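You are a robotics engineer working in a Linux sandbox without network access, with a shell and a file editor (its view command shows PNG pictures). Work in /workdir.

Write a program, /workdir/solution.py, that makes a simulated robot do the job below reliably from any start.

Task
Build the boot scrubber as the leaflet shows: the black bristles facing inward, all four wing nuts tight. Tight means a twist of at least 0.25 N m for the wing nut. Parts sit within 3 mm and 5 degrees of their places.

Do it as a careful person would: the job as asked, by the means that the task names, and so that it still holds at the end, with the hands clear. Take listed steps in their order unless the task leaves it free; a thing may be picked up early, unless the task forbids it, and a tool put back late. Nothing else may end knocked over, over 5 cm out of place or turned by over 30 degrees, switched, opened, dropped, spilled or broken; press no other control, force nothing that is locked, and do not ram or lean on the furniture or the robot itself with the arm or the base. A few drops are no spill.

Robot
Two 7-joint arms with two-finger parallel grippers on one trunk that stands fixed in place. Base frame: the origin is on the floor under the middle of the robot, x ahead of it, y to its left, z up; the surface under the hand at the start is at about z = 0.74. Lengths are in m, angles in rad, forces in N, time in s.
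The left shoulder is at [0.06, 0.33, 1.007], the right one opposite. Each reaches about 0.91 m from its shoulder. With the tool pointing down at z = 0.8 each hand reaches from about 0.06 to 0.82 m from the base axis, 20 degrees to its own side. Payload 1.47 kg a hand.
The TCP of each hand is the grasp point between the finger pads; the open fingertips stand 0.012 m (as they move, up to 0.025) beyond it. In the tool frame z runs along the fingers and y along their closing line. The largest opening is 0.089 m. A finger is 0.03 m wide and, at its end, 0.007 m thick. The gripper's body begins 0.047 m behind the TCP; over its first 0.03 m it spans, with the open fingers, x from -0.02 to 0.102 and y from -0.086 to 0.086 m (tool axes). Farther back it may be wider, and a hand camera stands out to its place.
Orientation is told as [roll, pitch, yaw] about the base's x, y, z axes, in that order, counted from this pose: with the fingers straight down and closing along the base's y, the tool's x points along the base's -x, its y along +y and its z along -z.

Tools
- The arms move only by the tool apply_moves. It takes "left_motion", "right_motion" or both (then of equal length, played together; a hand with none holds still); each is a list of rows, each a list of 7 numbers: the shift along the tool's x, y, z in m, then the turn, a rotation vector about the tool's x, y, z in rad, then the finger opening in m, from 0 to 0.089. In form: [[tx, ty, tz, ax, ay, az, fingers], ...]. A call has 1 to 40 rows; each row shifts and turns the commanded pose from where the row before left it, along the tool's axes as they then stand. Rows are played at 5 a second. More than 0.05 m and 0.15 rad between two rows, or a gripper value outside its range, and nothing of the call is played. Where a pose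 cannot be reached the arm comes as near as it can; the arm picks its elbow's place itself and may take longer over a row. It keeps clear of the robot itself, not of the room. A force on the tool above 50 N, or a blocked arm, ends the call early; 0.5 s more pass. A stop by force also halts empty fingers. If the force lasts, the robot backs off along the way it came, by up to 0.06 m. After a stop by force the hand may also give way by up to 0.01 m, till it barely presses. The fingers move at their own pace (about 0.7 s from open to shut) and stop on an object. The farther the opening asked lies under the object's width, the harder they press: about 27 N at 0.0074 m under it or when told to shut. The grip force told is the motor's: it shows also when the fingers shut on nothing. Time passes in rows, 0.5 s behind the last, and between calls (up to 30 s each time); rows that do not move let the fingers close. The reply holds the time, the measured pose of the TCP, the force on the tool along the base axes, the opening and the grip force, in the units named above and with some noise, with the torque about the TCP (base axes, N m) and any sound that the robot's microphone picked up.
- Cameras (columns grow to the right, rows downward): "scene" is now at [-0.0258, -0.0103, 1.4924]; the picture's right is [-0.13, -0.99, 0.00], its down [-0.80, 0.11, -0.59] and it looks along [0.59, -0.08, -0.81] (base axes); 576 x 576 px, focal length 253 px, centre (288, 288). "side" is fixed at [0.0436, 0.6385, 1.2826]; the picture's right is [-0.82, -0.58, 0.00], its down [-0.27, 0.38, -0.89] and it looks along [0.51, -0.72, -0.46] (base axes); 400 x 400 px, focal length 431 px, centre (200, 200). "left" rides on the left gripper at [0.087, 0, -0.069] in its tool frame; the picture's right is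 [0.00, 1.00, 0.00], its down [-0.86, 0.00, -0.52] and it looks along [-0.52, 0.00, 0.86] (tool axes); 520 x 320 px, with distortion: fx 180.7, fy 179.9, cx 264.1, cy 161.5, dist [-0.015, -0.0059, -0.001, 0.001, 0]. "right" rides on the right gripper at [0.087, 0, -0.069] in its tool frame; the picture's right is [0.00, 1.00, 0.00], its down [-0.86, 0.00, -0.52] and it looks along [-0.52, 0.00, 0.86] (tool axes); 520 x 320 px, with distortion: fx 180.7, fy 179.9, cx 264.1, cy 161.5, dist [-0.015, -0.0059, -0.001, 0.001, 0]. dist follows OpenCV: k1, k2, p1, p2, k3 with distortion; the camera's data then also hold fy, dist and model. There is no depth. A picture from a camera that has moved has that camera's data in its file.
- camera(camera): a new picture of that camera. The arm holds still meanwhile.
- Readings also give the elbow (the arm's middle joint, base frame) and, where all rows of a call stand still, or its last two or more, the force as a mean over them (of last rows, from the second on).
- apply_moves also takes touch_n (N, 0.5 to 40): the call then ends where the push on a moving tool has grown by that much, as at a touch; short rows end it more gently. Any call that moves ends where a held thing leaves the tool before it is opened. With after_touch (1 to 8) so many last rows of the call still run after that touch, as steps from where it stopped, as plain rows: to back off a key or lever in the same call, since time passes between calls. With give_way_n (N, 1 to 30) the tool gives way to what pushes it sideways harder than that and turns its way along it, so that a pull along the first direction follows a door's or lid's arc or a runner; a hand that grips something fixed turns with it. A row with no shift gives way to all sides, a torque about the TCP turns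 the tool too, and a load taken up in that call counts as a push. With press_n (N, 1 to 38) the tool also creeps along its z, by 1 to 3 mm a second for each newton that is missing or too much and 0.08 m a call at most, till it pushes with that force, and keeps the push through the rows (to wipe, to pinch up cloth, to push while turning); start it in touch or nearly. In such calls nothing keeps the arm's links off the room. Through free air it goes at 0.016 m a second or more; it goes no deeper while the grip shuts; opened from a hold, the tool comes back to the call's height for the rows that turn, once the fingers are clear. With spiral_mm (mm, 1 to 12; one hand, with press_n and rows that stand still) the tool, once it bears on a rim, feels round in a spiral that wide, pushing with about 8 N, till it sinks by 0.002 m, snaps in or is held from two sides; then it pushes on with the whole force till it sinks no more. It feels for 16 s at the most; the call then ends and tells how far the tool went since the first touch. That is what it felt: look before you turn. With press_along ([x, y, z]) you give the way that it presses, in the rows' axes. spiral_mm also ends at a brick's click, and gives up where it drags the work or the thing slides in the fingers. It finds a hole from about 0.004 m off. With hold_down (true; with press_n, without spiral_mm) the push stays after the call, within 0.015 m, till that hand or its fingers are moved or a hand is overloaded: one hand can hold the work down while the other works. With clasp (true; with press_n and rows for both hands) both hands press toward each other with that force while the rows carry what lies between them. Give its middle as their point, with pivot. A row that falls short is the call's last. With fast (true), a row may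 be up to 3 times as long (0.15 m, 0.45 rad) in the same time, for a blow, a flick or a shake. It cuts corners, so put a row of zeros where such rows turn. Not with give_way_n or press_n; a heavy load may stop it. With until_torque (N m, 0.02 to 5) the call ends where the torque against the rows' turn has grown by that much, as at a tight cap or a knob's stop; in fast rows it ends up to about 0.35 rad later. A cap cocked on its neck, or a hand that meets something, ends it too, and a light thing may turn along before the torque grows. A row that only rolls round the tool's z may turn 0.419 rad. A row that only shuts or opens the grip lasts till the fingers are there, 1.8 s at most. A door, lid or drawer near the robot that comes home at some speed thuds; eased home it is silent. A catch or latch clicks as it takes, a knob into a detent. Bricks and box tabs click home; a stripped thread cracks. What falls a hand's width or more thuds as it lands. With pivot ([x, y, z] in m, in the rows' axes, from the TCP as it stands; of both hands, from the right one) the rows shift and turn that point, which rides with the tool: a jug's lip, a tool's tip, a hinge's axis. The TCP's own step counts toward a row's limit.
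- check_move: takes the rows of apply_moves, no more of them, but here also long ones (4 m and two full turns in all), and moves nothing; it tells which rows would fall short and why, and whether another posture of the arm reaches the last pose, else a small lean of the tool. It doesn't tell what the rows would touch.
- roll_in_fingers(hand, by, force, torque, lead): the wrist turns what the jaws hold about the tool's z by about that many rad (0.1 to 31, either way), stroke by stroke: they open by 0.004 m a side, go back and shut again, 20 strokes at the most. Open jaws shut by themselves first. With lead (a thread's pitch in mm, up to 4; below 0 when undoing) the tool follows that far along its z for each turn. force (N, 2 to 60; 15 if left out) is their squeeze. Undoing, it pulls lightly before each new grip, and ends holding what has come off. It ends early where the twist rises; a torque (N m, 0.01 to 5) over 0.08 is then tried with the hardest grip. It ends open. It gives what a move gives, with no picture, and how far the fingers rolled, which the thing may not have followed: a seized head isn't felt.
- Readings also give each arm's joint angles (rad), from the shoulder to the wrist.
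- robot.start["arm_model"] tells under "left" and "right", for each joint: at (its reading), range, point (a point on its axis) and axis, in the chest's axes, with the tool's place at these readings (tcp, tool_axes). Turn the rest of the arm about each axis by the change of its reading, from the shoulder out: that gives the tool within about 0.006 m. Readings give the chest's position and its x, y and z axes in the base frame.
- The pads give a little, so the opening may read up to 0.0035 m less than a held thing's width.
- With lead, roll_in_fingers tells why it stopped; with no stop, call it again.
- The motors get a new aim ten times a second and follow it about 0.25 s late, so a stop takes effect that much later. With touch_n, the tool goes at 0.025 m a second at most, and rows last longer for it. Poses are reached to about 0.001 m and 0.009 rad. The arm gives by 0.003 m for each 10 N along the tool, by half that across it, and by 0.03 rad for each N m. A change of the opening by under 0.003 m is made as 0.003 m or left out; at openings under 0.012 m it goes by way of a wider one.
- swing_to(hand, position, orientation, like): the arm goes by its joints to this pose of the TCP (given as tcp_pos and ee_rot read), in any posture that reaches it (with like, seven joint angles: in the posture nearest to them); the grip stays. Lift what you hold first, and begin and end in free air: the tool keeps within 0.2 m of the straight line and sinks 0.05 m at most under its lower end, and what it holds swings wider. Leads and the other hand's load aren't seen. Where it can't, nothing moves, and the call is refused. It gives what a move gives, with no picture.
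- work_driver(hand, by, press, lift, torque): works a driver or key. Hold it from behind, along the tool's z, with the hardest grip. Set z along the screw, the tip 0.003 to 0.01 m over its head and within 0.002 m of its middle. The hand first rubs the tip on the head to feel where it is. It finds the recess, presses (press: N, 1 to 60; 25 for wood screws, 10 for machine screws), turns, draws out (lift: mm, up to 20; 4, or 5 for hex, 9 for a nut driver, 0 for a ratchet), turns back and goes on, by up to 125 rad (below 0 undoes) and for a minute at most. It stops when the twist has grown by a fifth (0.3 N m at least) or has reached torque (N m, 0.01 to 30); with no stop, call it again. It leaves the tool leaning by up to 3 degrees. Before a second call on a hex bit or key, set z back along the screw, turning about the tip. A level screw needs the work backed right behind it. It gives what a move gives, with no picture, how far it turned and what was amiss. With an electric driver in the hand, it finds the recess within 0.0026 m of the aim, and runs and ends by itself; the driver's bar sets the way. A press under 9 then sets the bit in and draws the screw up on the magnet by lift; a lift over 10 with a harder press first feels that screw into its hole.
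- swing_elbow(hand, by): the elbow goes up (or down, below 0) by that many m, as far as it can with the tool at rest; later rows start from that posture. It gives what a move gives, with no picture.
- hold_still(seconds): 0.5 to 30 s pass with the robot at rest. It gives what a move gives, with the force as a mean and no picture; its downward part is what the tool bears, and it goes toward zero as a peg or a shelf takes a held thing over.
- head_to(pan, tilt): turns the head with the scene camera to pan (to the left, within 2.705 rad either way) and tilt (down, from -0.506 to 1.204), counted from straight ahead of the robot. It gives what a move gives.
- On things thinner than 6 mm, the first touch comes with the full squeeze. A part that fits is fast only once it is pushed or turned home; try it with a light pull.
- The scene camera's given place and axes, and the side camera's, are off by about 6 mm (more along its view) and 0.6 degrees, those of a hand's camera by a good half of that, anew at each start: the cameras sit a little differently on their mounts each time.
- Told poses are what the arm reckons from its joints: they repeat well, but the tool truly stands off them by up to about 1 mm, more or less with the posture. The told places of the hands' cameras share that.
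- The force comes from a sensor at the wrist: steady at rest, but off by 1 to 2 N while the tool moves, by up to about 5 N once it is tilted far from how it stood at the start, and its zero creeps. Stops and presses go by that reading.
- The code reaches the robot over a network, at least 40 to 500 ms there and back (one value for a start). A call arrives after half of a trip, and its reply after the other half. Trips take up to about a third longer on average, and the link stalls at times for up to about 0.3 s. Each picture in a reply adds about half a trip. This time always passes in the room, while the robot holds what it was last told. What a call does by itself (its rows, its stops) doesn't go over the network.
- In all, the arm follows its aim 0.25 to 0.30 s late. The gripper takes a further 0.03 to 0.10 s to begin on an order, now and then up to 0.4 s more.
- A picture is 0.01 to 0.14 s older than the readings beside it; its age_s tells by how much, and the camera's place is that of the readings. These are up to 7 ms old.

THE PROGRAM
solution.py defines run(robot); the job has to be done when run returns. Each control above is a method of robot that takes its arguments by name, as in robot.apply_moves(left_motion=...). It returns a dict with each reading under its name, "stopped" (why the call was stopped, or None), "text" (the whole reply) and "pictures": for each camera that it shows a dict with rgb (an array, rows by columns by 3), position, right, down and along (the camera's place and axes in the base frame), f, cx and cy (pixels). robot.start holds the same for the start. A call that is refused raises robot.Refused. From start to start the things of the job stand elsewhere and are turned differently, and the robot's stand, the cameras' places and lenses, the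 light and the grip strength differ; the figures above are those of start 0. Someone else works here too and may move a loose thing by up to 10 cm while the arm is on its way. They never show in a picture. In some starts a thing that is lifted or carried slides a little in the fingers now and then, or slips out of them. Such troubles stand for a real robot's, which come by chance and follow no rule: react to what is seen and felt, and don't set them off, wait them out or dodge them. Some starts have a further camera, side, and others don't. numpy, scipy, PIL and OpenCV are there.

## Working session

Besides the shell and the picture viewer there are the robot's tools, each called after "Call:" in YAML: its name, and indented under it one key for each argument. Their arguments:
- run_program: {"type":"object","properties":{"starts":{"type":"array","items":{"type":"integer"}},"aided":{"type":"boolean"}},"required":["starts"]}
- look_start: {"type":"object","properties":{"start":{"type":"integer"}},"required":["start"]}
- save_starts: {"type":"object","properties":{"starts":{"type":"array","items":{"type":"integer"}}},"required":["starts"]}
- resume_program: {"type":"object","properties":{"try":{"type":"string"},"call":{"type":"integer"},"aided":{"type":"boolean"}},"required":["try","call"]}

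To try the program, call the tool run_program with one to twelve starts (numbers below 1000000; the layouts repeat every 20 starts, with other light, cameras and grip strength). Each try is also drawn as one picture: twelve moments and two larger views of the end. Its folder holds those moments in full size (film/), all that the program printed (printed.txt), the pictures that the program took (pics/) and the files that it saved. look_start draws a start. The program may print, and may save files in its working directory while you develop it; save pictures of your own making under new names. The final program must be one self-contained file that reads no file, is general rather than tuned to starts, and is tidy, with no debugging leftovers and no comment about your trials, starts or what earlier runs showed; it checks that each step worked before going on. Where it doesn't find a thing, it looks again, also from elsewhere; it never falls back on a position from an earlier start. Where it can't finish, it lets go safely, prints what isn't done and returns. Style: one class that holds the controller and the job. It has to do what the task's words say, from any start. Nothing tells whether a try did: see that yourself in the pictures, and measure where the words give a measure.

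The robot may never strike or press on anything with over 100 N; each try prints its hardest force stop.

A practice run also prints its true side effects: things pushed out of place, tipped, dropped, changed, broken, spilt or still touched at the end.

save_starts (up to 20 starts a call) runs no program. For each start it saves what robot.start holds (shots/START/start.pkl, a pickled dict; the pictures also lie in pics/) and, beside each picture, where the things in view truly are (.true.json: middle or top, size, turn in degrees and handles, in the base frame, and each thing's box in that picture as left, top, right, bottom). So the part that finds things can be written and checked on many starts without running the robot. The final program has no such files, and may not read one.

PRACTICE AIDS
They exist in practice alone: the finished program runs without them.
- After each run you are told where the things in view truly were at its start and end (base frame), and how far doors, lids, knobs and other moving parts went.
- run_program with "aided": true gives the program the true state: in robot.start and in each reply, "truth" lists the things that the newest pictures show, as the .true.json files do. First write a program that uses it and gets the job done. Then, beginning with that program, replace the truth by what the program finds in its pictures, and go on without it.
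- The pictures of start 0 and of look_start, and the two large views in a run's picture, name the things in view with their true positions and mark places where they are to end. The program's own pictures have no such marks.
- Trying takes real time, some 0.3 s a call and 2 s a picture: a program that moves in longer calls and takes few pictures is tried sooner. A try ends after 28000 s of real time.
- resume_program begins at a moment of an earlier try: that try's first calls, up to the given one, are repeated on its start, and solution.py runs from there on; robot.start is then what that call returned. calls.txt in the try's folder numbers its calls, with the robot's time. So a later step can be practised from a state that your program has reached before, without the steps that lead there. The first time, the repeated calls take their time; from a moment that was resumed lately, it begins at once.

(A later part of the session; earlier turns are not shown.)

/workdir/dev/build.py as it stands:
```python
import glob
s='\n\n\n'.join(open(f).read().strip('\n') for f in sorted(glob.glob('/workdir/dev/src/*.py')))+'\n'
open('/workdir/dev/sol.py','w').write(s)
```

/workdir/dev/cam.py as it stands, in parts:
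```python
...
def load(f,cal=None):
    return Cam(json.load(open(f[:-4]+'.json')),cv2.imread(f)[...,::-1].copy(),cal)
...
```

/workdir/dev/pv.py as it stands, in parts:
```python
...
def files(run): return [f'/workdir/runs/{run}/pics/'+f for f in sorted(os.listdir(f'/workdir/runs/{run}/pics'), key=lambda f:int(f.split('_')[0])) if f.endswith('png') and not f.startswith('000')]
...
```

```bash
cd /workdir/dev; cat > t_creep.py <<'E'
import pickle,sys,glob,numpy as np
out=[]
for f in sorted(glob.glob('/workdir/runs/024_*/rec.pkl')):
    st,rec,cases=pickle.load(open(f,'rb'))
    last={}; t=0; tr={}
    for i,(n,k,r) in enumerate(rec):
        if not isinstance(r,dict): continue
        t=r.get('t',t)
        if n=='apply_moves': hand='left' if 'left_motion' in k else 'right'
        if n=='hold_still':
            p=np.array(r[hand+'_tcp_pos'][:2]); key=next((q for q in tr if np.linalg.norm(p-q)<0.02),tuple(p)); tr[key]=[]
        for o in r.get('truth') or []:
            if o['name']=='wing nut':
                for q in tr:
                    if np.linalg.norm(np.array(o['centre'][:2])-q)<0.02 and n=='camera': tr[q].append((t,o['yaw']))
    print(f.split('/')[-2],[(round(v[-1][0]-v[0][0]),v[-1][1]-v[0][1]) for v in tr.values() if v])
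E
python t_creep.py
```

```text
024_start121 [(693, 0.0), (472, 0.0), (230, 0.0), (5, 0.0)]
024_start122 [(690, 0.0), (464, 0.0), (235, 0.0), (5, 0.0)]
024_start124 [(714, 0.0), (428, 0.0), (218, 0.0), (4, 0.0)]
024_start125 [(685, 0.0), (466, 0.0), (246, 0.0), (4, 0.0)]
024_start127 [(663, 1.0), (443, 0.0), (227, 0.0), (5, 0.0)]
024_start129 [(650, 1.0), (456, 0.0), (255, 0.0), (5, 0.0)]
024_start131 [(806, 0.0), (590, 1.0), (335, 0.0), (4, 0.0)]
024_start133 [(608, 0.0), (420, 1.0), (216, 0.0), (4, 0.0)]
024_start134 [(915, 0.0), (688, 0.0), (294, 0.0), (4, 0.0)]
024_start135 [(601, 0.0), (406, 0.0), (200, 0.0), (4, 0.0)]
024_start137 [(598, 0.0), (400, 1.0), (206, 0.0), (5, 0.0)]
024_start139 [(645, 0.0), (436, 0.0), (221, 1.0), (4, 0.0)]
```

```bash
cd /workdir/dev; python build.py; cp sol.py /workdir/solution.py; python unused.py; grep -n "truth\|open(\|pickle\|print(" /workdir/solution.py; tail -22 /workdir/solution.py; md5sum /workdir/solution.py
```

```text
unused method __init__
unused top run
unused fields []
long []
1764:        print(f"Not finished: {'; '.join(self.undone)}." if self.undone else "The boot scrubber is built.")
                return True
        self.undone.append("a wing nut does not both come down on its brush and get tight")
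        return True

    def work(self):
        try:
            self.survey()
            for kind in PARTS:
                while self.free_seats(kind):
                    self.mount(kind)
        except (RuntimeError, ValueError, self.robot.Refused) as trouble:
            left = ", ".join(f"{len(self.free_seats(kind))} x {kind}" for kind in PARTS if self.free_seats(kind))
            self.undone += [str(trouble), f"still to be mounted: {left}"]
            for thing in self.things:
                self.put_back(thing)
        print(f"Not finished: {'; '.join(self.undone)}." if self.undone else "The boot scrubber is built.")
        for hand in SIDE:
            self.park(hand)


def run(robot):
    Scrubber(robot).work()
600fe30670700b1cac0e8c9f97134bf3  /workdir/solution.py
```

Call:
run_program:
  starts: [152,153,154,155,156,157,158,159,160,161,162,163]
  aided: false

```text
start 152: the program ran to its end; ended at 1373 s after 731 calls; force stops 0; side effects: none; picture: runs/029_start152/film.png
truly, at the start (base frame, m): scrubber frame middle [0.479, -0.042, 0.794], turned -180.0 degrees; sole brush middle [0.518, 0.169, 0.761], turned 122.0 degrees; side brush middle [0.459, 0.335, 0.76], turned -54.0 degrees; sole brush middle [0.538, -0.211, 0.761], turned 98.0 degrees; side brush middle [0.501, -0.422, 0.76], turned -27.0 degrees; mud bar middle [0.365, 0.16, 0.766], turned -98.0 degrees; wing nut middle [0.346, -0.489, 0.751], turned 7.0 degrees; wing nut middle [0.378, -0.529, 0.751], turned 3.0 degrees; wing nut middle [0.509, -0.284, 0.751], turned 4.0 degrees; wing nut middle [0.312, -0.378, 0.759], turned -34.0 degrees; peg board middle [0.292, -0.33, 0.748], turned -82.0 degrees; slotted rest middle [0.365, 0.16, 0.748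], turned -98.0 degrees; scrubber leaflet middle [0.749, -0.065, 0.873], turned -92.0 degrees
truly, at the end (base frame, m): scrubber frame middle [0.479, -0.042, 0.794], turned -180.0 degrees; sole brush middle [0.448, -0.055, 0.773], turned -180.0 degrees; side brush middle [0.57, -0.054, 0.812], turned -180.0 degrees; sole brush middle [0.51, -0.053, 0.773], turned -180.0 degrees; side brush middle [0.388, -0.054, 0.812], turned 0.0 degrees; mud bar middle [0.478, 0.056, 0.774], turned -180.0 degrees; wing nut middle [0.374, -0.119, 0.843], turned 39.0 degrees; wing nut middle [0.374, 0.011, 0.843], turned 7.0 degrees; wing nut middle [0.584, -0.119, 0.843], turned 4.0 degrees; wing nut middle [0.584, 0.011, 0.843], turned -21.0 degrees; peg board middle [0.299, -0.334, 0.748], turned -81.0 degrees
The boot scrubber is built.

start 153: the program ran to its end; ended at 1198 s after 609 calls; force stops 0; side effects: none; picture: runs/029_start153/film.png
truly, at the start (base frame, m): scrubber frame middle [0.411, 0.08, 0.794], turned -89.0 degrees; sole brush middle [0.477, 0.322, 0.761], turned -130.0 degrees; side brush middle [0.504, 0.465, 0.76], turned -95.0 degrees; sole brush middle [0.588, 0.083, 0.761], turned -1.0 degrees; side brush middle [0.512, -0.189, 0.76], turned -85.0 degrees; mud bar middle [0.341, 0.336, 0.766], turned -95.0 degrees; wing nut middle [0.368, -0.232, 0.759], turned 114.0 degrees; wing nut middle [0.526, -0.309, 0.751], turned -172.0 degrees; wing nut middle [0.481, -0.256, 0.751], turned 166.0 degrees; wing nut middle [0.411, -0.391, 0.751], turned 100.0 degrees; slotted rest middle [0.341, 0.336, 0.748], turned -95.0 degrees; peg board middle [0.357, -0.199, 0.748], turned -93.0 degrees; scrubber leaflet middle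 [0.779, 0.064, 0.873], turned -100.0 degrees
truly, at the end (base frame, m): scrubber frame middle [0.411, 0.08, 0.794], turned -89.0 degrees; sole brush middle [0.423, 0.111, 0.773], turned -90.0 degrees; side brush middle [0.422, 0.17, 0.812], turned -89.0 degrees; sole brush middle [0.424, 0.049, 0.773], turned -89.0 degrees; side brush middle [0.425, -0.011, 0.812], turned 91.0 degrees; mud bar middle [0.313, 0.079, 0.774], turned -90.0 degrees; wing nut middle [0.487, 0.186, 0.843], turned 125.0 degrees; wing nut middle [0.36, -0.026, 0.843], turned -145.0 degrees; wing nut middle [0.49, -0.024, 0.843], turned 155.0 degrees; wing nut middle [0.357, 0.184, 0.843], turned 160.0 degrees; slotted rest middle [0.341, 0.336, 0.748], turned -95.0 degrees; peg board middle [0.357, -0.199, 0.748], turned -93.0 degrees
The boot scrubber is built.

start 154: the program ran to its end; ended at 1405 s after 709 calls; force stops 0; side effects: none; picture: runs/029_start154/film.png
truly, at the start (base frame, m): scrubber frame middle [0.405, -0.081, 0.794], turned -91.0 degrees; sole brush middle [0.482, 0.127, 0.761], turned 102.0 degrees; side brush middle [0.478, 0.264, 0.76], turned -59.0 degrees; sole brush middle [0.431, -0.309, 0.761], turned -88.0 degrees; side brush middle [0.449, -0.471, 0.76], turned 171.0 degrees; mud bar middle [0.278, 0.214, 0.766], turned -94.0 degrees; wing nut middle [0.285, -0.519, 0.751], turned 165.0 degrees; wing nut middle [0.245, -0.217, 0.751], turned 62.0 degrees; wing nut middle [0.248, -0.385, 0.751], turned 108.0 degrees; wing nut middle [0.298, -0.298, 0.759], turned 79.0 degrees; peg board middle [0.299, -0.355, 0.748], turned -90.0 degrees; slotted rest middle [0.278, 0.214, 0.748], turned -94.0 degrees; scrubber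 leaflet middle [0.777, -0.034, 0.873], turned -88.0 degrees
truly, at the end (base frame, m): scrubber frame middle [0.405, -0.081, 0.794], turned -92.0 degrees; sole brush middle [0.418, -0.051, 0.773], turned 88.0 degrees; side brush middle [0.421, 0.009, 0.812], turned -91.0 degrees; sole brush middle [0.416, -0.113, 0.773], turned -92.0 degrees; side brush middle [0.415, -0.173, 0.812], turned 89.0 degrees; mud bar middle [0.307, -0.079, 0.774], turned -92.0 degrees; wing nut middle [0.349, -0.185, 0.843], turned -151.0 degrees; wing nut middle [0.355, 0.025, 0.843], turned 59.0 degrees; wing nut middle [0.479, -0.189, 0.843], turned 120.0 degrees; wing nut middle [0.485, 0.021, 0.843], turned 90.0 degrees; peg board middle [0.299, -0.355, 0.748], turned -90.0 degrees; slotted rest middle [0.278, 0.214, 0.748], turned -94.0 degrees
The boot scrubber is built.

start 155: the program ran to its end; ended at 1312 s after 667 calls; force stops 0; side effects: none; picture: runs/029_start155/film.png
truly, at the start (base frame, m): scrubber frame middle [0.546, 0.071, 0.794], turned -93.0 degrees; sole brush middle [0.624, 0.303, 0.761], turned -82.0 degrees; side brush middle [0.551, 0.394, 0.76], turned -97.0 degrees; sole brush middle [0.596, -0.144, 0.761], turned -73.0 degrees; side brush middle [0.607, -0.305, 0.76], turned -147.0 degrees; mud bar middle [0.394, 0.325, 0.766], turned -103.0 degrees; wing nut middle [0.389, 0.131, 0.751], turned 134.0 degrees; wing nut middle [0.48, -0.383, 0.751], turned -101.0 degrees; wing nut middle [0.458, -0.219, 0.748], turned 93.0 degrees; wing nut middle [0.336, -0.226, 0.751], turned 91.0 degrees; peg board middle [0.407, -0.203, 0.748], turned -95.0 degrees; slotted rest middle [0.394, 0.325, 0.748], turned -103.0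 degrees
truly, at the end (base frame, m): scrubber frame middle [0.546, 0.071, 0.794], turned -93.0 degrees; sole brush middle [0.561, 0.102, 0.773], turned -93.0 degrees; side brush middle [0.565, 0.162, 0.812], turned -94.0 degrees; sole brush middle [0.558, 0.04, 0.773], turned -94.0 degrees; side brush middle [0.554, -0.021, 0.812], turned 87.0 degrees; mud bar middle [0.449, 0.076, 0.774], turned -93.0 degrees; wing nut middle [0.5, 0.179, 0.843], turned 126.0 degrees; wing nut middle [0.618, -0.038, 0.843], turned -89.0 degrees; wing nut middle [0.63, 0.172, 0.843], turned 65.0 degrees; wing nut middle [0.488, -0.03, 0.843], turned 95.0 degrees; slotted rest middle [0.393, 0.325, 0.748], turned -103.0 degrees; peg board middle [0.407, -0.203, 0.748], turned -95.0 degrees
The boot scrubber is built.

start 156: the program ran to its end; ended at 1153 s after 629 calls; force stops 0; side effects: none; picture: runs/029_start156/film.png
truly, at the start (base frame, m): scrubber frame middle [0.501, 0.034, 0.794], turned -97.0 degrees; sole brush middle [0.499, 0.23, 0.761], turned -93.0 degrees; side brush middle [0.635, 0.372, 0.76], turned -20.0 degrees; sole brush middle [0.539, -0.18, 0.761], turned -79.0 degrees; side brush middle [0.597, -0.273, 0.76], turned -90.0 degrees; mud bar middle [0.327, 0.313, 0.766], turned -94.0 degrees; wing nut middle [0.571, -0.345, 0.751], turned 53.0 degrees; wing nut middle [0.501, -0.436, 0.751], turned -63.0 degrees; wing nut middle [0.364, -0.34, 0.759], turned -49.0 degrees; wing nut middle [0.327, -0.428, 0.751], turned -123.0 degrees; peg board middle [0.365, -0.271, 0.748], turned -90.0 degrees; slotted rest middle [0.327, 0.313, 0.748], turned -94.0 degrees
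truly, at the end (base frame, m): scrubber frame middle [0.501, 0.034, 0.794], turned -97.0 degrees; sole brush middle [0.516, 0.064, 0.773], turned -97.0 degrees; side brush middle [0.524, 0.123, 0.812], turned -96.0 degrees; sole brush middle [0.51, 0.002, 0.773], turned -97.0 degrees; side brush middle [0.503, -0.058, 0.812], turned 83.0 degrees; mud bar middle [0.404, 0.045, 0.774], turned -96.0 degrees; wing nut middle [0.565, -0.079, 0.843], turned 56.0 degrees; wing nut middle [0.461, 0.145, 0.843], turned -35.0 degrees; wing nut middle [0.59, 0.13, 0.843], turned -36.0 degrees; wing nut middle [0.436, -0.064, 0.843], turned -94.0 degrees; slotted rest middle [0.327, 0.313, 0.748], turned -94.0 degrees; peg board middle [0.365, -0.271, 0.748], turned -90.0 degrees
The boot scrubber is built.

start 157: the program ran to its end; ended at 1286 s after 610 calls; force stops 0; side effects: none; picture: runs/029_start157/film.png
truly, at the start (base frame, m): scrubber frame middle [0.505, 0.084, 0.794], turned 175.0 degrees; sole brush middle [0.6, 0.278, 0.761], turned -92.0 degrees; side brush middle [0.513, 0.426, 0.76], turned 161.0 degrees; sole brush middle [0.592, -0.118, 0.761], turned -82.0 degrees; side brush middle [0.555, -0.214, 0.76], turned -95.0 degrees; mud bar middle [0.399, 0.297, 0.766], turned -68.0 degrees; wing nut middle [0.505, -0.296, 0.751], turned 40.0 degrees; wing nut middle [0.345, -0.106, 0.751], turned -2.0 degrees; wing nut middle [0.699, -0.186, 0.751], turned 162.0 degrees; wing nut middle [0.328, -0.265, 0.751], turned -132.0 degrees; slotted rest middle [0.399, 0.297, 0.748], turned -68.0 degrees; peg board middle [0.399, -0.205, 0.748], turned -90.0 degrees
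truly, at the end (base frame, m): scrubber frame middle [0.505, 0.084, 0.794], turned 175.0 degrees; sole brush middle [0.536, 0.068, 0.773], turned 175.0 degrees; side brush middle [0.595, 0.063, 0.812], turned 175.0 degrees; sole brush middle [0.474, 0.073, 0.773], turned -5.0 degrees; side brush middle [0.414, 0.079, 0.812], turned -5.0 degrees; mud bar middle [0.514, 0.18, 0.774], turned -5.0 degrees; wing nut middle [0.405, 0.145, 0.843], turned 61.0 degrees; wing nut middle [0.614, 0.127, 0.843], turned 0.0 degrees; wing nut middle [0.604, -0.002, 0.843], turned 149.0 degrees; wing nut middle [0.394, 0.015, 0.843], turned -116.0 degrees; slotted rest middle [0.399, 0.297, 0.748], turned -67.0 degrees; peg board middle [0.399, -0.205, 0.748], turned -90.0 degrees
The boot scrubber is built.

start 158: the program ran to its end; ended at 1554 s after 740 calls; force stops 0; side effects: ws nut3 on the floor; picture: runs/029_start158/film.png
truly, at the start (base frame, m): scrubber frame middle [0.544, 0.041, 0.794], turned -90.0 degrees; sole brush middle [0.661, 0.253, 0.761], turned -106.0 degrees; side brush middle [0.76, 0.395, 0.76], turned -62.0 degrees; sole brush middle [0.591, -0.162, 0.761], turned -92.0 degrees; side brush middle [0.589, -0.271, 0.76], turned -89.0 degrees; mud bar middle [0.437, 0.268, 0.766], turned -103.0 degrees; wing nut middle [0.403, -0.08, 0.751], turned 90.0 degrees; wing nut middle [0.505, -0.405, 0.751], turned -83.0 degrees; wing nut middle [0.638, -0.38, 0.751], turned -63.0 degrees; wing nut middle [0.447, -0.411, 0.751], turned 17.0 degrees; peg board middle [0.449, -0.255, 0.748], turned -90.0 degrees; slotted rest middle [0.437, 0.268, 0.748], turned -103.0 degrees
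truly, at the end (base frame, m): scrubber frame middle [0.544, 0.04, 0.794], turned -90.0 degrees; sole brush middle [0.557, 0.072, 0.773], turned -90.0 degrees; side brush middle [0.558, 0.131, 0.812], turned -90.0 degrees; sole brush middle [0.556, 0.009, 0.773], turned -90.0 degrees; side brush middle [0.557, -0.05, 0.812], turned 90.0 degrees; mud bar middle [0.447, 0.04, 0.774], turned -90.0 degrees; wing nut middle [0.491, -0.064, 0.843], turned 65.0 degrees; wing nut middle [0.492, 0.146, 0.843], turned -52.0 degrees; wing nut middle [0.621, -0.065, 0.843], turned -52.0 degrees; wing nut middle [-0.144, -0.715, 0.009], turned 77.0 degrees; slotted rest middle [0.437, 0.268, 0.748], turned -103.0 degrees; peg board middle [0.449, -0.255, 0.748], turned -90.0 degrees
Not finished: no loose wing nut was found; still to be mounted: 1 x wing nut.

start 159: the program ran to its end; ended at 1332 s after 685 calls; force stops 0; side effects: none; picture: runs/029_start159/film.png
truly, at the start (base frame, m): scrubber frame middle [0.507, -0.007, 0.794], turned -87.0 degrees; sole brush middle [0.559, 0.212, 0.761], turned -86.0 degrees; side brush middle [0.574, 0.373, 0.76], turned -166.0 degrees; sole brush middle [0.489, -0.218, 0.761], turned -80.0 degrees; side brush middle [0.474, -0.369, 0.76], turned 23.0 degrees; mud bar middle [0.388, 0.289, 0.766], turned -83.0 degrees; wing nut middle [0.36, -0.05, 0.751], turned -95.0 degrees; wing nut middle [0.596, -0.359, 0.751], turned 56.0 degrees; wing nut middle [0.302, -0.024, 0.751], turned 121.0 degrees; wing nut middle [0.282, -0.405, 0.751], turned -135.0 degrees; slotted rest middle [0.388, 0.289, 0.748], turned -83.0 degrees; peg board middle [0.349, -0.305, 0.748], turned -90.0 degrees
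truly, at the end (base frame, m): scrubber frame middle [0.507, -0.007, 0.794], turned -87.0 degrees; sole brush middle [0.519, 0.024, 0.773], turned -87.0 degrees; side brush middle [0.514, 0.085, 0.812], turned -87.0 degrees; sole brush middle [0.522, -0.038, 0.773], turned -87.0 degrees; side brush middle [0.525, -0.097, 0.812], turned 93.0 degrees; mud bar middle [0.41, -0.013, 0.774], turned -86.0 degrees; wing nut middle [0.461, -0.115, 0.843], turned -144.0 degrees; wing nut middle [0.591, -0.107, 0.843], turned 66.0 degrees; wing nut middle [0.449, 0.095, 0.843], turned 126.0 degrees; wing nut middle [0.579, 0.103, 0.843], turned -175.0 degrees; peg board middle [0.349, -0.305, 0.748], turned -90.0 degrees; slotted rest middle [0.388, 0.289, 0.748], turned -83.0 degrees
The boot scrubber is built.

start 160: the program ran to its end; ended at 1203 s after 617 calls; force stops 0; side effects: none; picture: runs/029_start160/film.png
truly, at the start (base frame, m): scrubber frame middle [0.481, -0.053, 0.794], turned -1.0 degrees; sole brush middle [0.565, 0.186, 0.761], turned -85.0 degrees; side brush middle [0.574, 0.292, 0.76], turned -78.0 degrees; sole brush middle [0.552, -0.247, 0.761], turned 98.0 degrees; side brush middle [0.693, -0.387, 0.76], turned -120.0 degrees; mud bar middle [0.392, 0.215, 0.766], turned -101.0 degrees; wing nut middle [0.663, -0.006, 0.751], turned -67.0 degrees; wing nut middle [0.347, -0.342, 0.751], turned 59.0 degrees; wing nut middle [0.343, -0.232, 0.751], turned -80.0 degrees; wing nut middle [0.408, -0.5, 0.751], turned 67.0 degrees; peg board middle [0.399, -0.305, 0.748], turned -90.0 degrees; slotted rest middle [0.392, 0.215, 0.748], turned -101.0 degrees
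truly, at the end (base frame, m): scrubber frame middle [0.481, -0.053, 0.794], turned -1.0 degrees; sole brush middle [0.45, -0.04, 0.773], turned 179.0 degrees; side brush middle [0.39, -0.039, 0.812], turned -1.0 degrees; sole brush middle [0.513, -0.04, 0.773], turned 179.0 degrees; side brush middle [0.572, -0.042, 0.812], turned 179.0 degrees; mud bar middle [0.48, -0.151, 0.774], turned 179.0 degrees; wing nut middle [0.587, 0.023, 0.843], turned -88.0 degrees; wing nut middle [0.377, 0.026, 0.843], turned 91.0 degrees; wing nut middle [0.375, -0.104, 0.843], turned -82.0 degrees; wing nut middle [0.585, -0.107, 0.843], turned 92.0 degrees; peg board middle [0.399, -0.305, 0.748], turned -90.0 degrees; slotted rest middle [0.392, 0.215, 0.748], turned -101.0 degrees
The boot scrubber is built.

start 161: the program ran to its end; ended at 1546 s after 704 calls; force stops 0; side effects: none; picture: runs/029_start161/film.png
truly, at the start (base frame, m): scrubber frame middle [0.516, -0.056, 0.794], turned -12.0 degrees; sole brush middle [0.617, 0.173, 0.761], turned 117.0 degrees; side brush middle [0.467, 0.322, 0.76], turned 108.0 degrees; sole brush middle [0.591, -0.245, 0.761], turned -91.0 degrees; side brush middle [0.522, -0.352, 0.76], turned -91.0 degrees; mud bar middle [0.322, 0.187, 0.766], turned -89.0 degrees; wing nut middle [0.31, -0.023, 0.751], turned 127.0 degrees; wing nut middle [0.318, -0.157, 0.751], turned -102.0 degrees; wing nut middle [0.383, -0.519, 0.751], turned 151.0 degrees; wing nut middle [0.521, -0.439, 0.751], turned 178.0 degrees; peg board middle [0.349, -0.355, 0.748], turned -90.0 degrees; slotted rest middle [0.322, 0.187, 0.748], turned -89.0 degrees
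truly, at the end (base frame, m): scrubber frame middle [0.516, -0.056, 0.794], turned -12.0 degrees; sole brush middle [0.548, -0.05, 0.773], turned 168.0 degrees; side brush middle [0.608, -0.062, 0.812], turned 168.0 degrees; sole brush middle [0.487, -0.037, 0.773], turned 168.0 degrees; side brush middle [0.429, -0.024, 0.812], turned -12.0 degrees; mud bar middle [0.495, -0.151, 0.774], turned 168.0 degrees; wing nut middle [0.429, 0.041, 0.843], turned 111.0 degrees; wing nut middle [0.402, -0.086, 0.843], turned -123.0 degrees; wing nut middle [0.634, -0.001, 0.843], turned 177.0 degrees; wing nut middle [0.608, -0.129, 0.843], turned 171.0 degrees; peg board middle [0.349, -0.355, 0.748], turned -90.0 degrees; slotted rest middle [0.322, 0.187, 0.748], turned -90.0 degrees
The boot scrubber is built.

start 162: the program ran to its end; ended at 1312 s after 685 calls; force stops 0; side effects: none; picture: runs/029_start162/film.png
truly, at the start (base frame, m): scrubber frame middle [0.483, 0.077, 0.794], turned -98.0 degrees; sole brush middle [0.481, 0.286, 0.761], turned -89.0 degrees; side brush middle [0.554, 0.439, 0.76], turned 49.0 degrees; sole brush middle [0.581, -0.16, 0.761], turned 80.0 degrees; side brush middle [0.443, -0.392, 0.76], turned 2.0 degrees; mud bar middle [0.38, 0.402, 0.766], turned -97.0 degrees; wing nut middle [0.517, -0.245, 0.751], turned -62.0 degrees; wing nut middle [0.315, 0.19, 0.751], turned -80.0 degrees; wing nut middle [0.305, -0.262, 0.751], turned -96.0 degrees; wing nut middle [0.388, -0.13, 0.759], turned -176.0 degrees; peg board middle [0.365, -0.214, 0.748], turned -92.0 degrees; slotted rest middle [0.38, 0.402, 0.748], turned -97.0 degrees
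truly, at the end (base frame, m): scrubber frame middle [0.482, 0.077, 0.794], turned -99.0 degrees; sole brush middle [0.5, 0.106, 0.773], turned -99.0 degrees; side brush middle [0.509, 0.165, 0.812], turned -98.0 degrees; sole brush middle [0.491, 0.045, 0.773], turned 82.0 degrees; side brush middle [0.481, -0.015, 0.812], turned 81.0 degrees; mud bar middle [0.386, 0.092, 0.774], turned -99.0 degrees; wing nut middle [0.543, -0.039, 0.843], turned -61.0 degrees; wing nut middle [0.446, 0.188, 0.843], turned -96.0 degrees; wing nut middle [0.415, -0.019, 0.843], turned -89.0 degrees; wing nut middle [0.575, 0.169, 0.843], turned -64.0 degrees; slotted rest middle [0.38, 0.402, 0.748], turned -97.0 degrees; peg board middle [0.367, -0.214, 0.748], turned -93.0 degrees
The boot scrubber is built.

start 163: the program ran to its end; ended at 1492 s after 633 calls; force stops 0; side effects: none; picture: runs/029_start163/film.png
truly, at the start (base frame, m): scrubber frame middle [0.45, 0.029, 0.794], turned -81.0 degrees; sole brush middle [0.432, 0.269, 0.761], turned -93.0 degrees; side brush middle [0.563, 0.384, 0.76], turned 70.0 degrees; sole brush middle [0.449, -0.191, 0.761], turned -87.0 degrees; side brush middle [0.531, -0.319, 0.76], turned -131.0 degrees; mud bar middle [0.282, 0.321, 0.766], turned -99.0 degrees; wing nut middle [0.27, -0.007, 0.751], turned -146.0 degrees; wing nut middle [0.299, -0.225, 0.759], turned 0.0 degrees; wing nut middle [0.255, -0.168, 0.751], turned 83.0 degrees; wing nut middle [0.373, -0.349, 0.751], turned 66.0 degrees; peg board middle [0.299, -0.255, 0.748], turned -90.0 degrees; slotted rest middle [0.282, 0.321, 0.748], turned -99.0 degrees; scrubber leaflet middle [0.745, 0.061, 0.873], turned -80.0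 degrees
truly, at the end (base frame, m): scrubber frame middle [0.45, 0.029, 0.794], turned -81.0 degrees; sole brush middle [0.458, 0.061, 0.773], turned -81.0 degrees; side brush middle [0.449, 0.121, 0.812], turned -81.0 degrees; sole brush middle [0.468, 0.0, 0.773], turned -81.0 degrees; side brush middle [0.477, -0.059, 0.812], turned 99.0 degrees; mud bar middle [0.353, 0.015, 0.774], turned -81.0 degrees; wing nut middle [0.414, -0.083, 0.843], turned 166.0 degrees; wing nut middle [0.51, 0.145, 0.843], turned -20.0 degrees; wing nut middle [0.382, 0.125, 0.843], turned 72.0 degrees; wing nut middle [0.542, -0.063, 0.843], turned 70.0 degrees; slotted rest middle [0.282, 0.321, 0.748], turned -99.0 degrees; peg board middle [0.299, -0.255, 0.748], turned -90.0 degrees
The boot scrubber is built.
```

View /workdir/runs/029_start158/film.png

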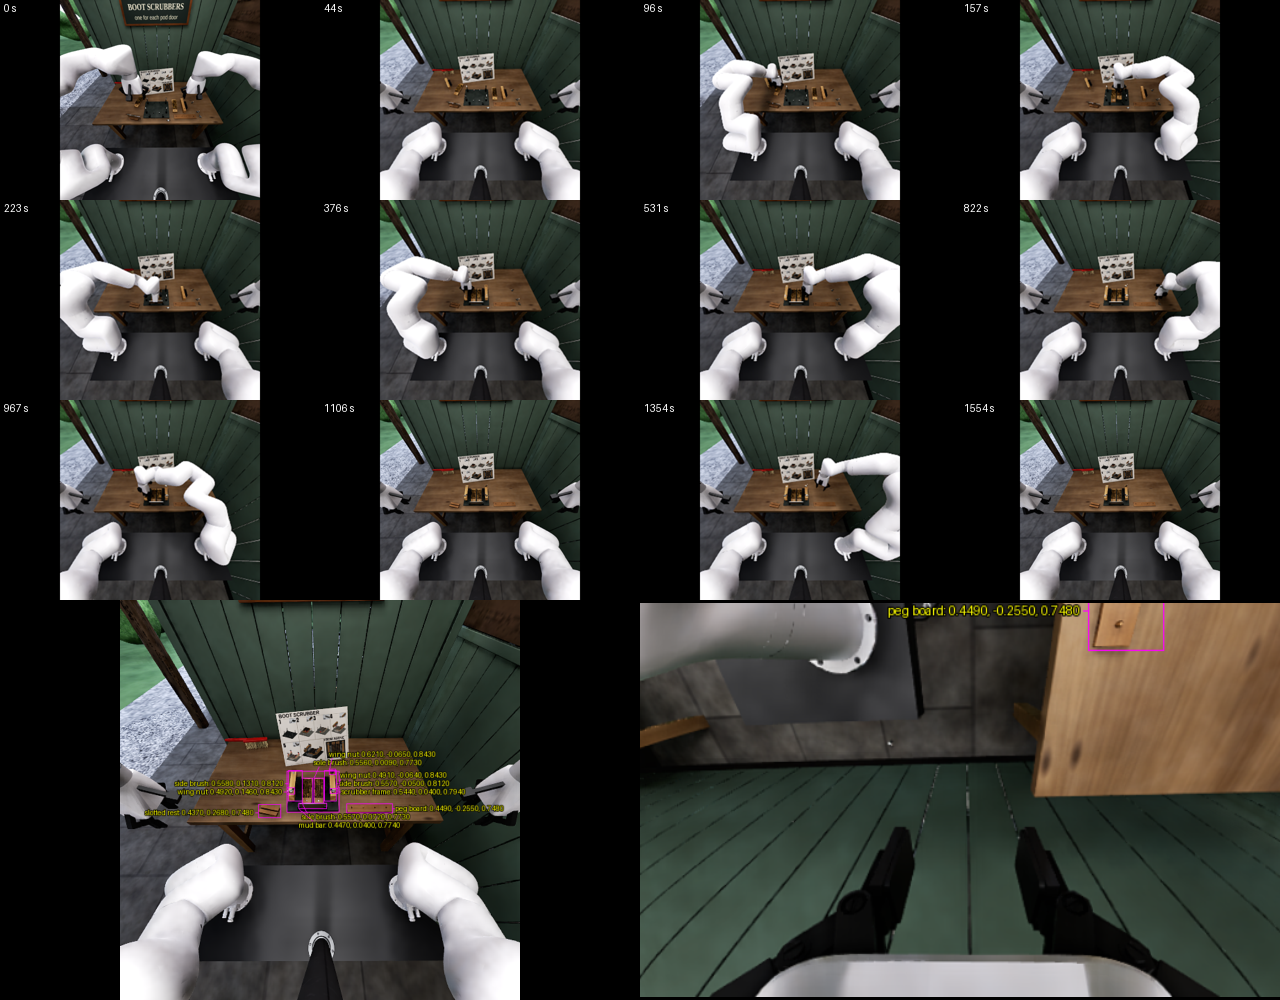

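```bash
cd /workdir/runs/029_start158; ls; ls pics | wc -l; head -5 calls.txt; grep -n camera calls.txt | awk '{printf "%s | ", $0} END {print ""}' | cut -c1-6000
```

```text
calls.txt
film
film.png
pics
printed.txt
solution.py
378
1 1.7 s apply_moves
2 4.7 s swing_to
3 6.6 s apply_moves
4 9.0 s swing_to
5 10.2 s head_to
6:6 10.4 s camera | 8:8 17.0 s camera | 10:10 20.8 s camera | 12:12 26.3 s camera | 14:14 30.2 s camera | 16:16 35.0 s camera | 20:20 50.0 s camera | 22:22 53.9 s camera | 24:24 59.2 s camera | 26:26 63.2 s camera | 28:28 67.9 s camera | 32:32 77.7 s camera | 34:34 83.9 s camera | 36:36 89.0 s camera | 39:39 92.3 s camera | 44:44 99.4 s camera | 46:46 104.7 s camera | 48:48 107.2 s camera | 54:54 119.4 s camera | 56:56 124.4 s camera | 60:60 135.5 s camera | 62:62 140.6 s camera | 65:65 145.3 s camera | 70:70 152.5 s camera | 72:72 157.4 s camera | 74:74 159.9 s camera | 80:80 172.5 s camera | 82:82 177.9 s camera | 86:86 187.4 s camera | 88:88 192.5 s camera | 91:91 200.0 s camera | 96:96 207.0 s camera | 98:98 211.0 s camera | 100:100 213.5 s camera | 107:107 232.2 s camera | 109:109 236.3 s camera | 113:113 248.0 s camera | 115:115 253.1 s camera | 118:118 257.4 s camera | 123:123 265.0 s camera | 126:126 277.3 s camera | 128:128 281.3 s camera | 136:136 309.4 s camera | 138:138 314.5 s camera | 142:142 324.6 s camera | 144:144 329.8 s camera | 147:147 334.5 s camera | 152:152 342.1 s camera | 154:154 349.2 s camera | 156:156 353.1 s camera | 164:164 381.3 s camera | 166:166 386.2 s camera | 170:170 396.8 s camera | 172:172 402.0 s camera | 175:175 408.8 s camera | 182:182 417.3 s camera | 184:184 422.5 s camera | 186:186 425.0 s camera | 192:192 433.9 s camera | 194:194 439.1 s camera | 277:277 588.8 s camera | 279:279 594.1 s camera | 281:281 599.2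 s camera | 283:283 603.2 s camera | 286:286 606.6 s camera | 291:291 612.8 s camera | 293:293 618.6 s camera | 295:295 621.3 s camera | 301:301 630.3 s camera | 303:303 635.2 s camera | 390:390 796.5 s camera | 392:392 800.4 s camera | 394:394 805.6 s camera | 396:396 811.0 s camera | 399:399 815.1 s camera | 404:404 822.0 s camera | 408:408 833.9 s camera | 410:410 838.0 s camera | 416:416 847.3 s camera | 418:418 852.4 s camera | 501:501 1014.5 s camera | 503:503 1018.4 s camera | 505:505 1025.6 s camera | 507:507 1030.9 s camera | 510:510 1035.0 s camera | 516:516 1042.5 s camera | 520:520 1050.9 s camera | 522:522 1055.6 s camera | 524:524 1058.8 s camera | 526:526 1063.3 s camera | 530:530 1070.9 s camera | 532:532 1077.3 s camera | 534:534 1083.5 s camera | 536:536 1085.8 s camera | 538:538 1090.2 s camera | 540:540 1093.2 s camera | 542:542 1098.1 s camera | 546:546 1106.0 s camera | 549:549 1113.6 s camera | 551:551 1119.3 s camera | 553:553 1121.9 s camera | 555:555 1126.8 s camera | 557:557 1129.8 s camera | 559:559 1133.1 s camera | 561:561 1135.8 s camera | 563:563 1139.2 s camera | 565:565 1145.4 s camera | 567:567 1150.3 s camera | 569:569 1154.0 s camera | 571:571 1158.3 s camera | 573:573 1163.0 s camera | 575:575 1167.9 s camera | 577:577 1171.4 s camera | 579:579 1175.7 s camera | 581:581 1180.0 s camera | 583:583 1185.8 s camera | 585:585 1189.9 s camera | 587:587 1195.0 s camera | 591:591 1207.0 s camera | 593:593 1211.6 s camera | 595:595 1216.8 s camera | 597:597 1222.1 s camera | 599:599 1226.9 s camera | 601:601 1230.8 s camera | 603:603 1234.6 s camera | 605:605 1239.6 s camera | 607:607 1247.5 s camera | 609:609 1250.7 s camera | 611:611 1255.2 s camera | 613:613 1258.5 s camera | 615:615 1263.3 s camera | 617:617 1267.3 s camera | 619:619 1271.1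 s camera | 621:621 1276.1 s camera | 625:625 1282.9 s camera | 627:627 1289.4 s camera | 629:629 1294.7 s camera | 631:631 1296.9 s camera | 633:633 1301.0 s camera | 635:635 1304.8 s camera | 637:637 1309.6 s camera | 639:639 1312.1 s camera | 641:641 1317.1 s camera | 643:643 1323.4 s camera | 645:645 1327.9 s camera | 647:647 1331.4 s camera | 649:649 1336.4 s camera | 651:651 1340.7 s camera | 653:653 1345.2 s camera | 655:655 1348.9 s camera | 657:657 1353.8 s camera | 659:659 1361.8 s camera | 661:661 1366.4 s camera | 663:663 1373.7 s camera | 666:666 1384.0 s camera | 669:669 1391.4 s camera | 672:672 1397.0 s camera | 675:675 1401.1 s camera | 678:678 1407.9 s camera | 681:681 1413.8 s camera | 684:684 1419.7 s camera | 686:686 1425.8 s camera | 688:688 1431.2 s camera | 691:691 1437.5 s camera | 693:693 1442.4 s camera | 696:696 1448.2 s camera | 698:698 1453.5 s camera | 702:702 1464.2 s camera | 704:704 1469.4 s camera | 706:706 1475.5 s camera | 708:708 1479.8 s camera | 711:711 1485.4 s camera | 713:713 1493.2 s camera | 715:715 1498.6 s camera | 717:717 1503.1 s camera | 719:719 1507.0 s camera | 721:721 1511.9 s camera | 724:724 1516.7 s camera | 726:726 1521.0 s camera | 728:728 1526.0 s camera | 730:730 1531.1 s camera | 732:732 1534.6 s camera | 734:734 1538.9 s camera | 736:736 1542.7 s camera | 738:738 1547.7 s camera | 
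```

```bash
cd /workdir/runs/029_start158; sed -n 503,527p calls.txt; ls pics | grep png | sed -n 80,96p; cd /workdir/dev; cat pv.py; n=$(head -505 ../runs/029_start158/calls.txt | grep -c camera); echo $n; grep -c camera ../runs/029_start158/calls.txt
```

```text
503 1018.4 s camera
504 1025.4 s apply_moves
505 1025.6 s camera
506 1030.8 s apply_moves
507 1030.9 s camera
508 1031.9 s check_move
509 1034.8 s apply_moves
510 1035.0 s camera
511 1036.5 s apply_moves
512 1037.5 s apply_moves
513 1039.5 s apply_moves
514 1040.6 s apply_moves
515 1042.3 s apply_moves
516 1042.5 s camera
517 1047.5 s apply_moves
518 1048.4 s apply_moves
519 1050.7 s apply_moves
520 1050.9 s camera
521 1055.5 s apply_moves
522 1055.6 s camera
523 1058.6 s apply_moves
524 1058.8 s camera
525 1063.2 s apply_moves
526 1063.3 s camera
527 1066.5 s apply_moves
450_right.png
454_right.png
456_right.png
462_right.png
464_right.png
550_right.png
552_right.png
555_right.png
557_right.png
560_right.png
566_right.png
570_right.png
572_right.png
574_right.png
576_right.png
580_scene.png
582_left.png
import sys, os, cv2, numpy as np
def files(run): return [f'/workdir/runs/{run}/pics/'+f for f in sorted(os.listdir(f'/workdir/runs/{run}/pics'), key=lambda f:int(f.split('_')[0])) if f.endswith('png') and not f.startswith('000')]
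if __name__=='__main__':
    ims=[]
    for a in sys.argv[1:]:
        if '_start' in a: fs=files(a); run=a; continue
        im=cv2.imread(fs[int(a)-1]); im=cv2.resize(im,(780,480) if im.shape[1]==520 else (480,480),interpolation=cv2.INTER_CUBIC); cv2.putText(im,run+' p'+a,(3,14),0,.5,(0,255,255),1); ims.append(im)
    M=np.zeros((-(-len(ims)//2)*480,1560 if len(ims)>1 else 780,3),np.uint8)
    for k,i in enumerate(ims): M[k//2*480:k//2*480+480,k%2*780:k%2*780+i.shape[1]]=i
    cv2.imwrite('/workdir/view/a0.png',M)
83
185
```

```bash
cd /workdir/dev; python pv.py 029_start158 84 85 86 87; python - <<'E'
import json,pv
F=pv.files('029_start158')
for k in range(82,91):
    j=json.load(open(F[k-1].replace('.png','.json'))); print(k,F[k-1].split('/')[-1],j.get('position'))
E
```

```text
82 552_right.png [0.5624, 0.2077, 0.9762]
83 555_right.png [0.4583, -0.512, 0.8828]
84 557_right.png [0.5061, -0.338, 0.8846]
85 560_right.png [0.5063, -0.3953, 0.8908]
86 566_right.png [0.5146, -0.3929, 0.8763]
87 570_right.png [0.5172, -0.2201, 0.8842]
88 572_right.png [0.5267, -0.2922, 0.8841]
89 574_right.png [0.4788, -0.3421, 0.9493]
90 576_right.png [0.4976, -0.1886, 0.95]
```

View /workdir/view/a0.png

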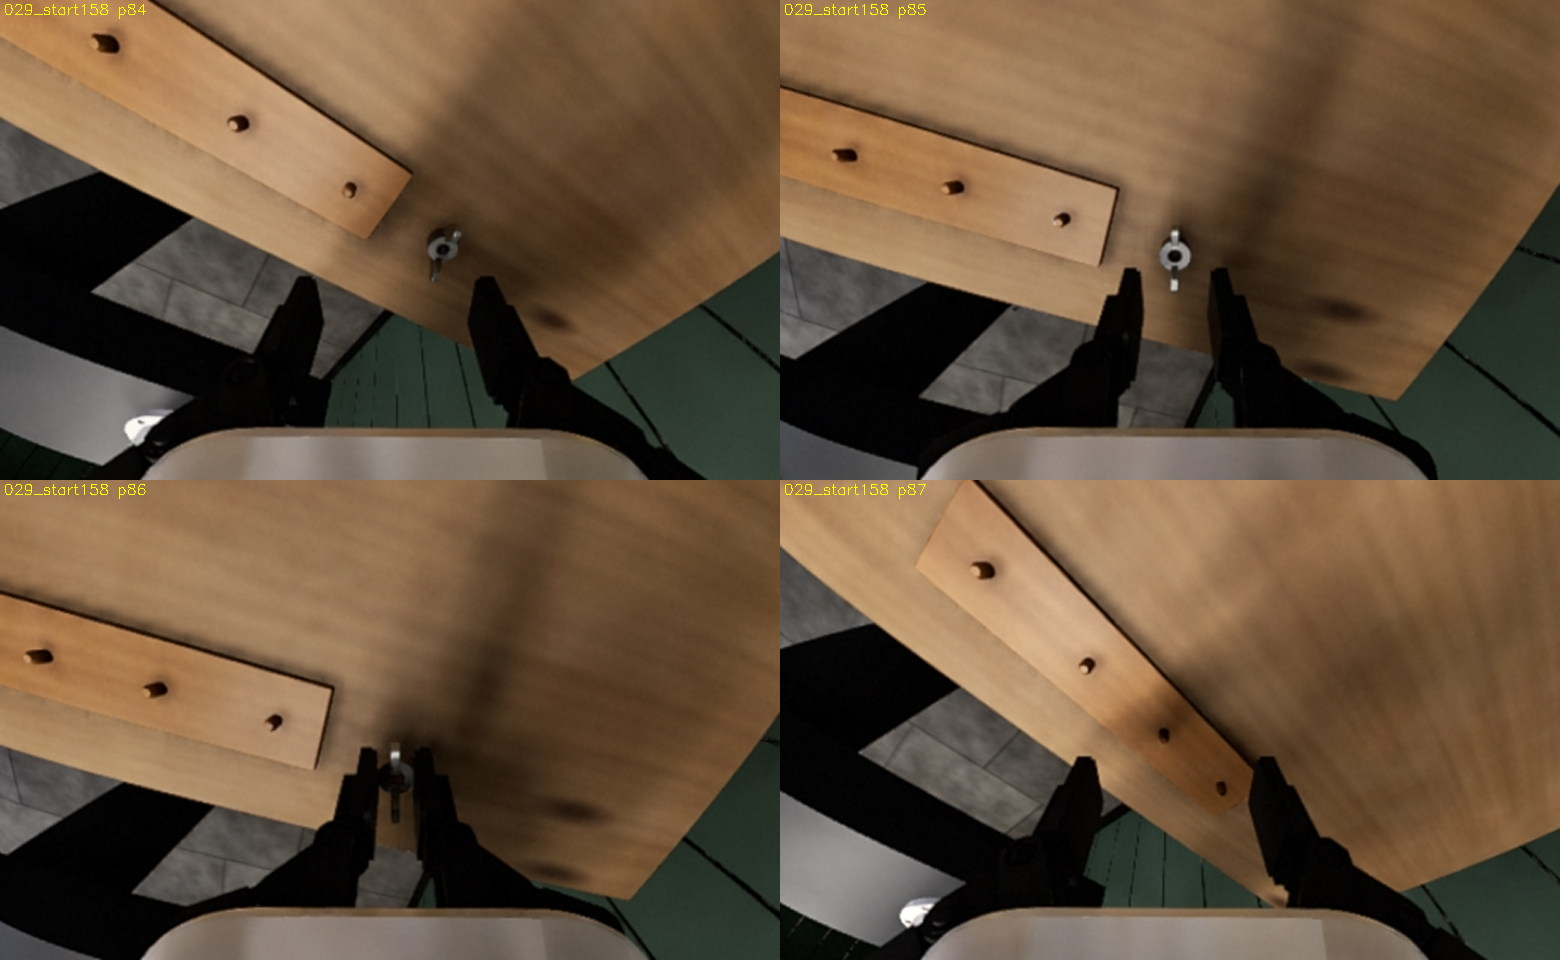

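```bash
cd /workdir/dev; cat t_drop.py; python t_drop.py 2>&1 | cut -c1-200 | tail -60
```

```text
import re,glob,numpy as np
for f in sorted(glob.glob('/workdir/runs/01[5-9]*/log.txt')+glob.glob('/workdir/runs/02*/log.txt')):
    L=open(f).read().split('\n'); fr=None
    def loc(l,kind='wing nut'):
        m=re.search(kind+r'<(\S+) (\S+) (\S+) y(\S+) t(\S+)>',l); x,y,z,a,t=map(float,m.groups())
        c,s=np.cos(fr[3]),np.sin(fr[3]); dx,dy=x-fr[0],y-fr[1]
        return f'({1e3*(c*dx+s*dy):.0f},{1e3*(-s*dx+c*dy):.0f},{1e3*(z-.74):.0f}) t{t:.0f}'
    for i,l in enumerate(L):
        m=re.search(r'frame<(\S+) (\S+) (\S+) y(\S+) t',l)
        if m: fr=[*map(float,m.groups())]; fr[3]=np.radians(fr[3])
        if fr and ('carry_to = False' in l or ('insert = False' in l and 'carry_to = False' not in L[i-1])) and 'wing nut' in l:
            nx=next((q for q in L[i:] if 'inspect =' in q),None)
            print(f.split('/')[3],l.split()[0],'carry' if 'carry' in l else 'insert',loc(l),'->',nx and ('True' in nx, loc(nx), re.search(r'ERR\[.*?\]',nx)[0] if 'ERR' in nx else ''))
015_start55 506 carry (-48,-289,0) t94 -> (True, '(-64,-272,-1) t0', 'ERR[-0.2 -0.4 -1.3]')
015_start55 520 carry (-13,-122,0) t0 -> (False, '(-13,-122,0) t0', 'ERR[ 49.9 -20.5 -92.5]')
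017_start58 570 carry (81,-414,0) t1 -> (True, '(128,-508,21) t179', 'ERR[ 0.2  0.6 -0.7]')
017_start58 594 carry (122,-505,0) t153 -> (True, '(60,-444,8) t90', 'ERR[ 0.1  0.8 -1.3]')
017_start58 723 insert (64,104,141) t0 -> (True, '(-66,186,1) t0', 'ERR[-0.2 -0.3  0.3]')
017_start58 752 insert (65,105,118) t0 -> (True, '(-67,188,1) t0', 'ERR[ 0.9 -0.3  0.9]')
017_start58 774 insert (65,105,141) t0 -> (True, '(-67,190,1) t0', 'ERR[ 0.3 -0.3  0.4]')
018_start78 632 carry (-35,198,0) t1 -> (False, '(-35,198,0) t1', 'ERR[ -0.6 118.7 -10.5]')
019_start65 153 insert (-1,134,0) t0 -> (False, '(-1,134,0) t0', 'ERR[ -2.1 164.8 -54.5]')
019_start65 331 insert (2,136,0) t0 -> (True, '(-6,19,64) t91', 'ERR[0.9 0.5 0.6]')
019_start65 358 carry (-1,-203,0) t30 -> (True, '(29,-186,9) t91', 'ERR[ 0.4  0.1 -0.5]')
019_start65 403 carry (35,-204,0) t121 -> (True, '(2,-157,0) t0', 'ERR[ 0.5  0.3 -0.5]')
019_start65 551 insert (-1,135,0) t1 -> (True, '(-25,59,61) t40', 'ERR[ 3.2 -0.8 10.9]')
020_start65 179 insert (-146,134,0) t0 -> (False, '(-146,134,0) t0', 'ERR[-80.4  30.1 -92.5]')
020_start65 323 insert (-144,134,0) t0 -> (False, '(-144,134,0) t0', 'ERR[-79.8  29.5 -92.5]')
020_start65 628 insert (-146,135,0) t0 -> (False, '(-146,135,0) t0', 'ERR[-81.6  28.9 -92.5]')
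021_start63 134 insert (-65,-105,141) t0 -> (True, '(-0,-328,1) t0', 'ERR[ 0.3 -0.1 -0.1]')
022_start80 214 carry (-395,79,0) t0 -> (True, '(-428,65,-0) t0', 'ERR[ 0.1 -0.6 -0.7]')
022_start84 328 carry (-56,-409,0) t96 -> (True, '(-62,-422,9) t94', 'ERR[-0.1 -0.5 -0.5]')
022_start89 448 carry (-145,134,0) t0 -> (True, '(-189,94,8) t90', 'ERR[-0.8 -0.6 -1. ]')
022_start89 466 carry (-122,164,0) t50 -> (True, '(-121,155,9) t90', 'ERR[-1.   0.4  0.2]')
022_start89 598 carry (-31,-362,0) t0 -> (True, '(-11,-404,0) t0', 'ERR[-0.1  0.1 -0.5]')
022_start98 558 carry (-108,-451,0) t0 -> (True, '(-156,-440,18) t129', 'ERR[-24.8 -74.8  -2.6]')
022_start99 320 carry (60,-279,0) t0 -> (True, '(-6,-387,11) t100', 'ERR[-0.8  0.1 -0.2]')
023_start101 272 carry (121,-107,0) t0 -> (True, '(123,-92,13) t125', 'ERR[-0.  -0.4 -0.7]')
023_start101 423 carry (315,113,0) t124 -> (True, '(305,95,-0) t0', 'ERR[-0.9 -0.6 -0.8]')
023_start101 564 carry (200,-94,0) t70 -> (True, '(187,-84,0) t0', 'ERR[-1.   0.5 -0.5]')
023_start106 368 carry (-136,-432,0) t35 -> (True, '(-127,-368,17) t94', 'ERR[-0.4  0.3 -0.3]')
023_start110 244 carry (-67,-176,0) t56 -> (True, '(-41,-144,1) t0', 'ERR[0.7 0.3 0.4]')
023_start110 437 carry (142,73,0) t95 -> (True, '(157,61,5) t102', 'ERR[ 1.3  0.1 -5.3]')
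023_start110 580 carry (28,244,0) t124 -> (True, '(79,297,9) t95', 'ERR[ 0.1 -0.4 -0.9]')
024_start125 680 carry (34,-332,0) t0 -> (True, '(14,-396,-0) t0', 'ERR[ 1.2 -0.7 -0.6]')
026_start150 623 carry (-7,-318,0) t76 -> (True, '(7,-335,0) t0', '')
```

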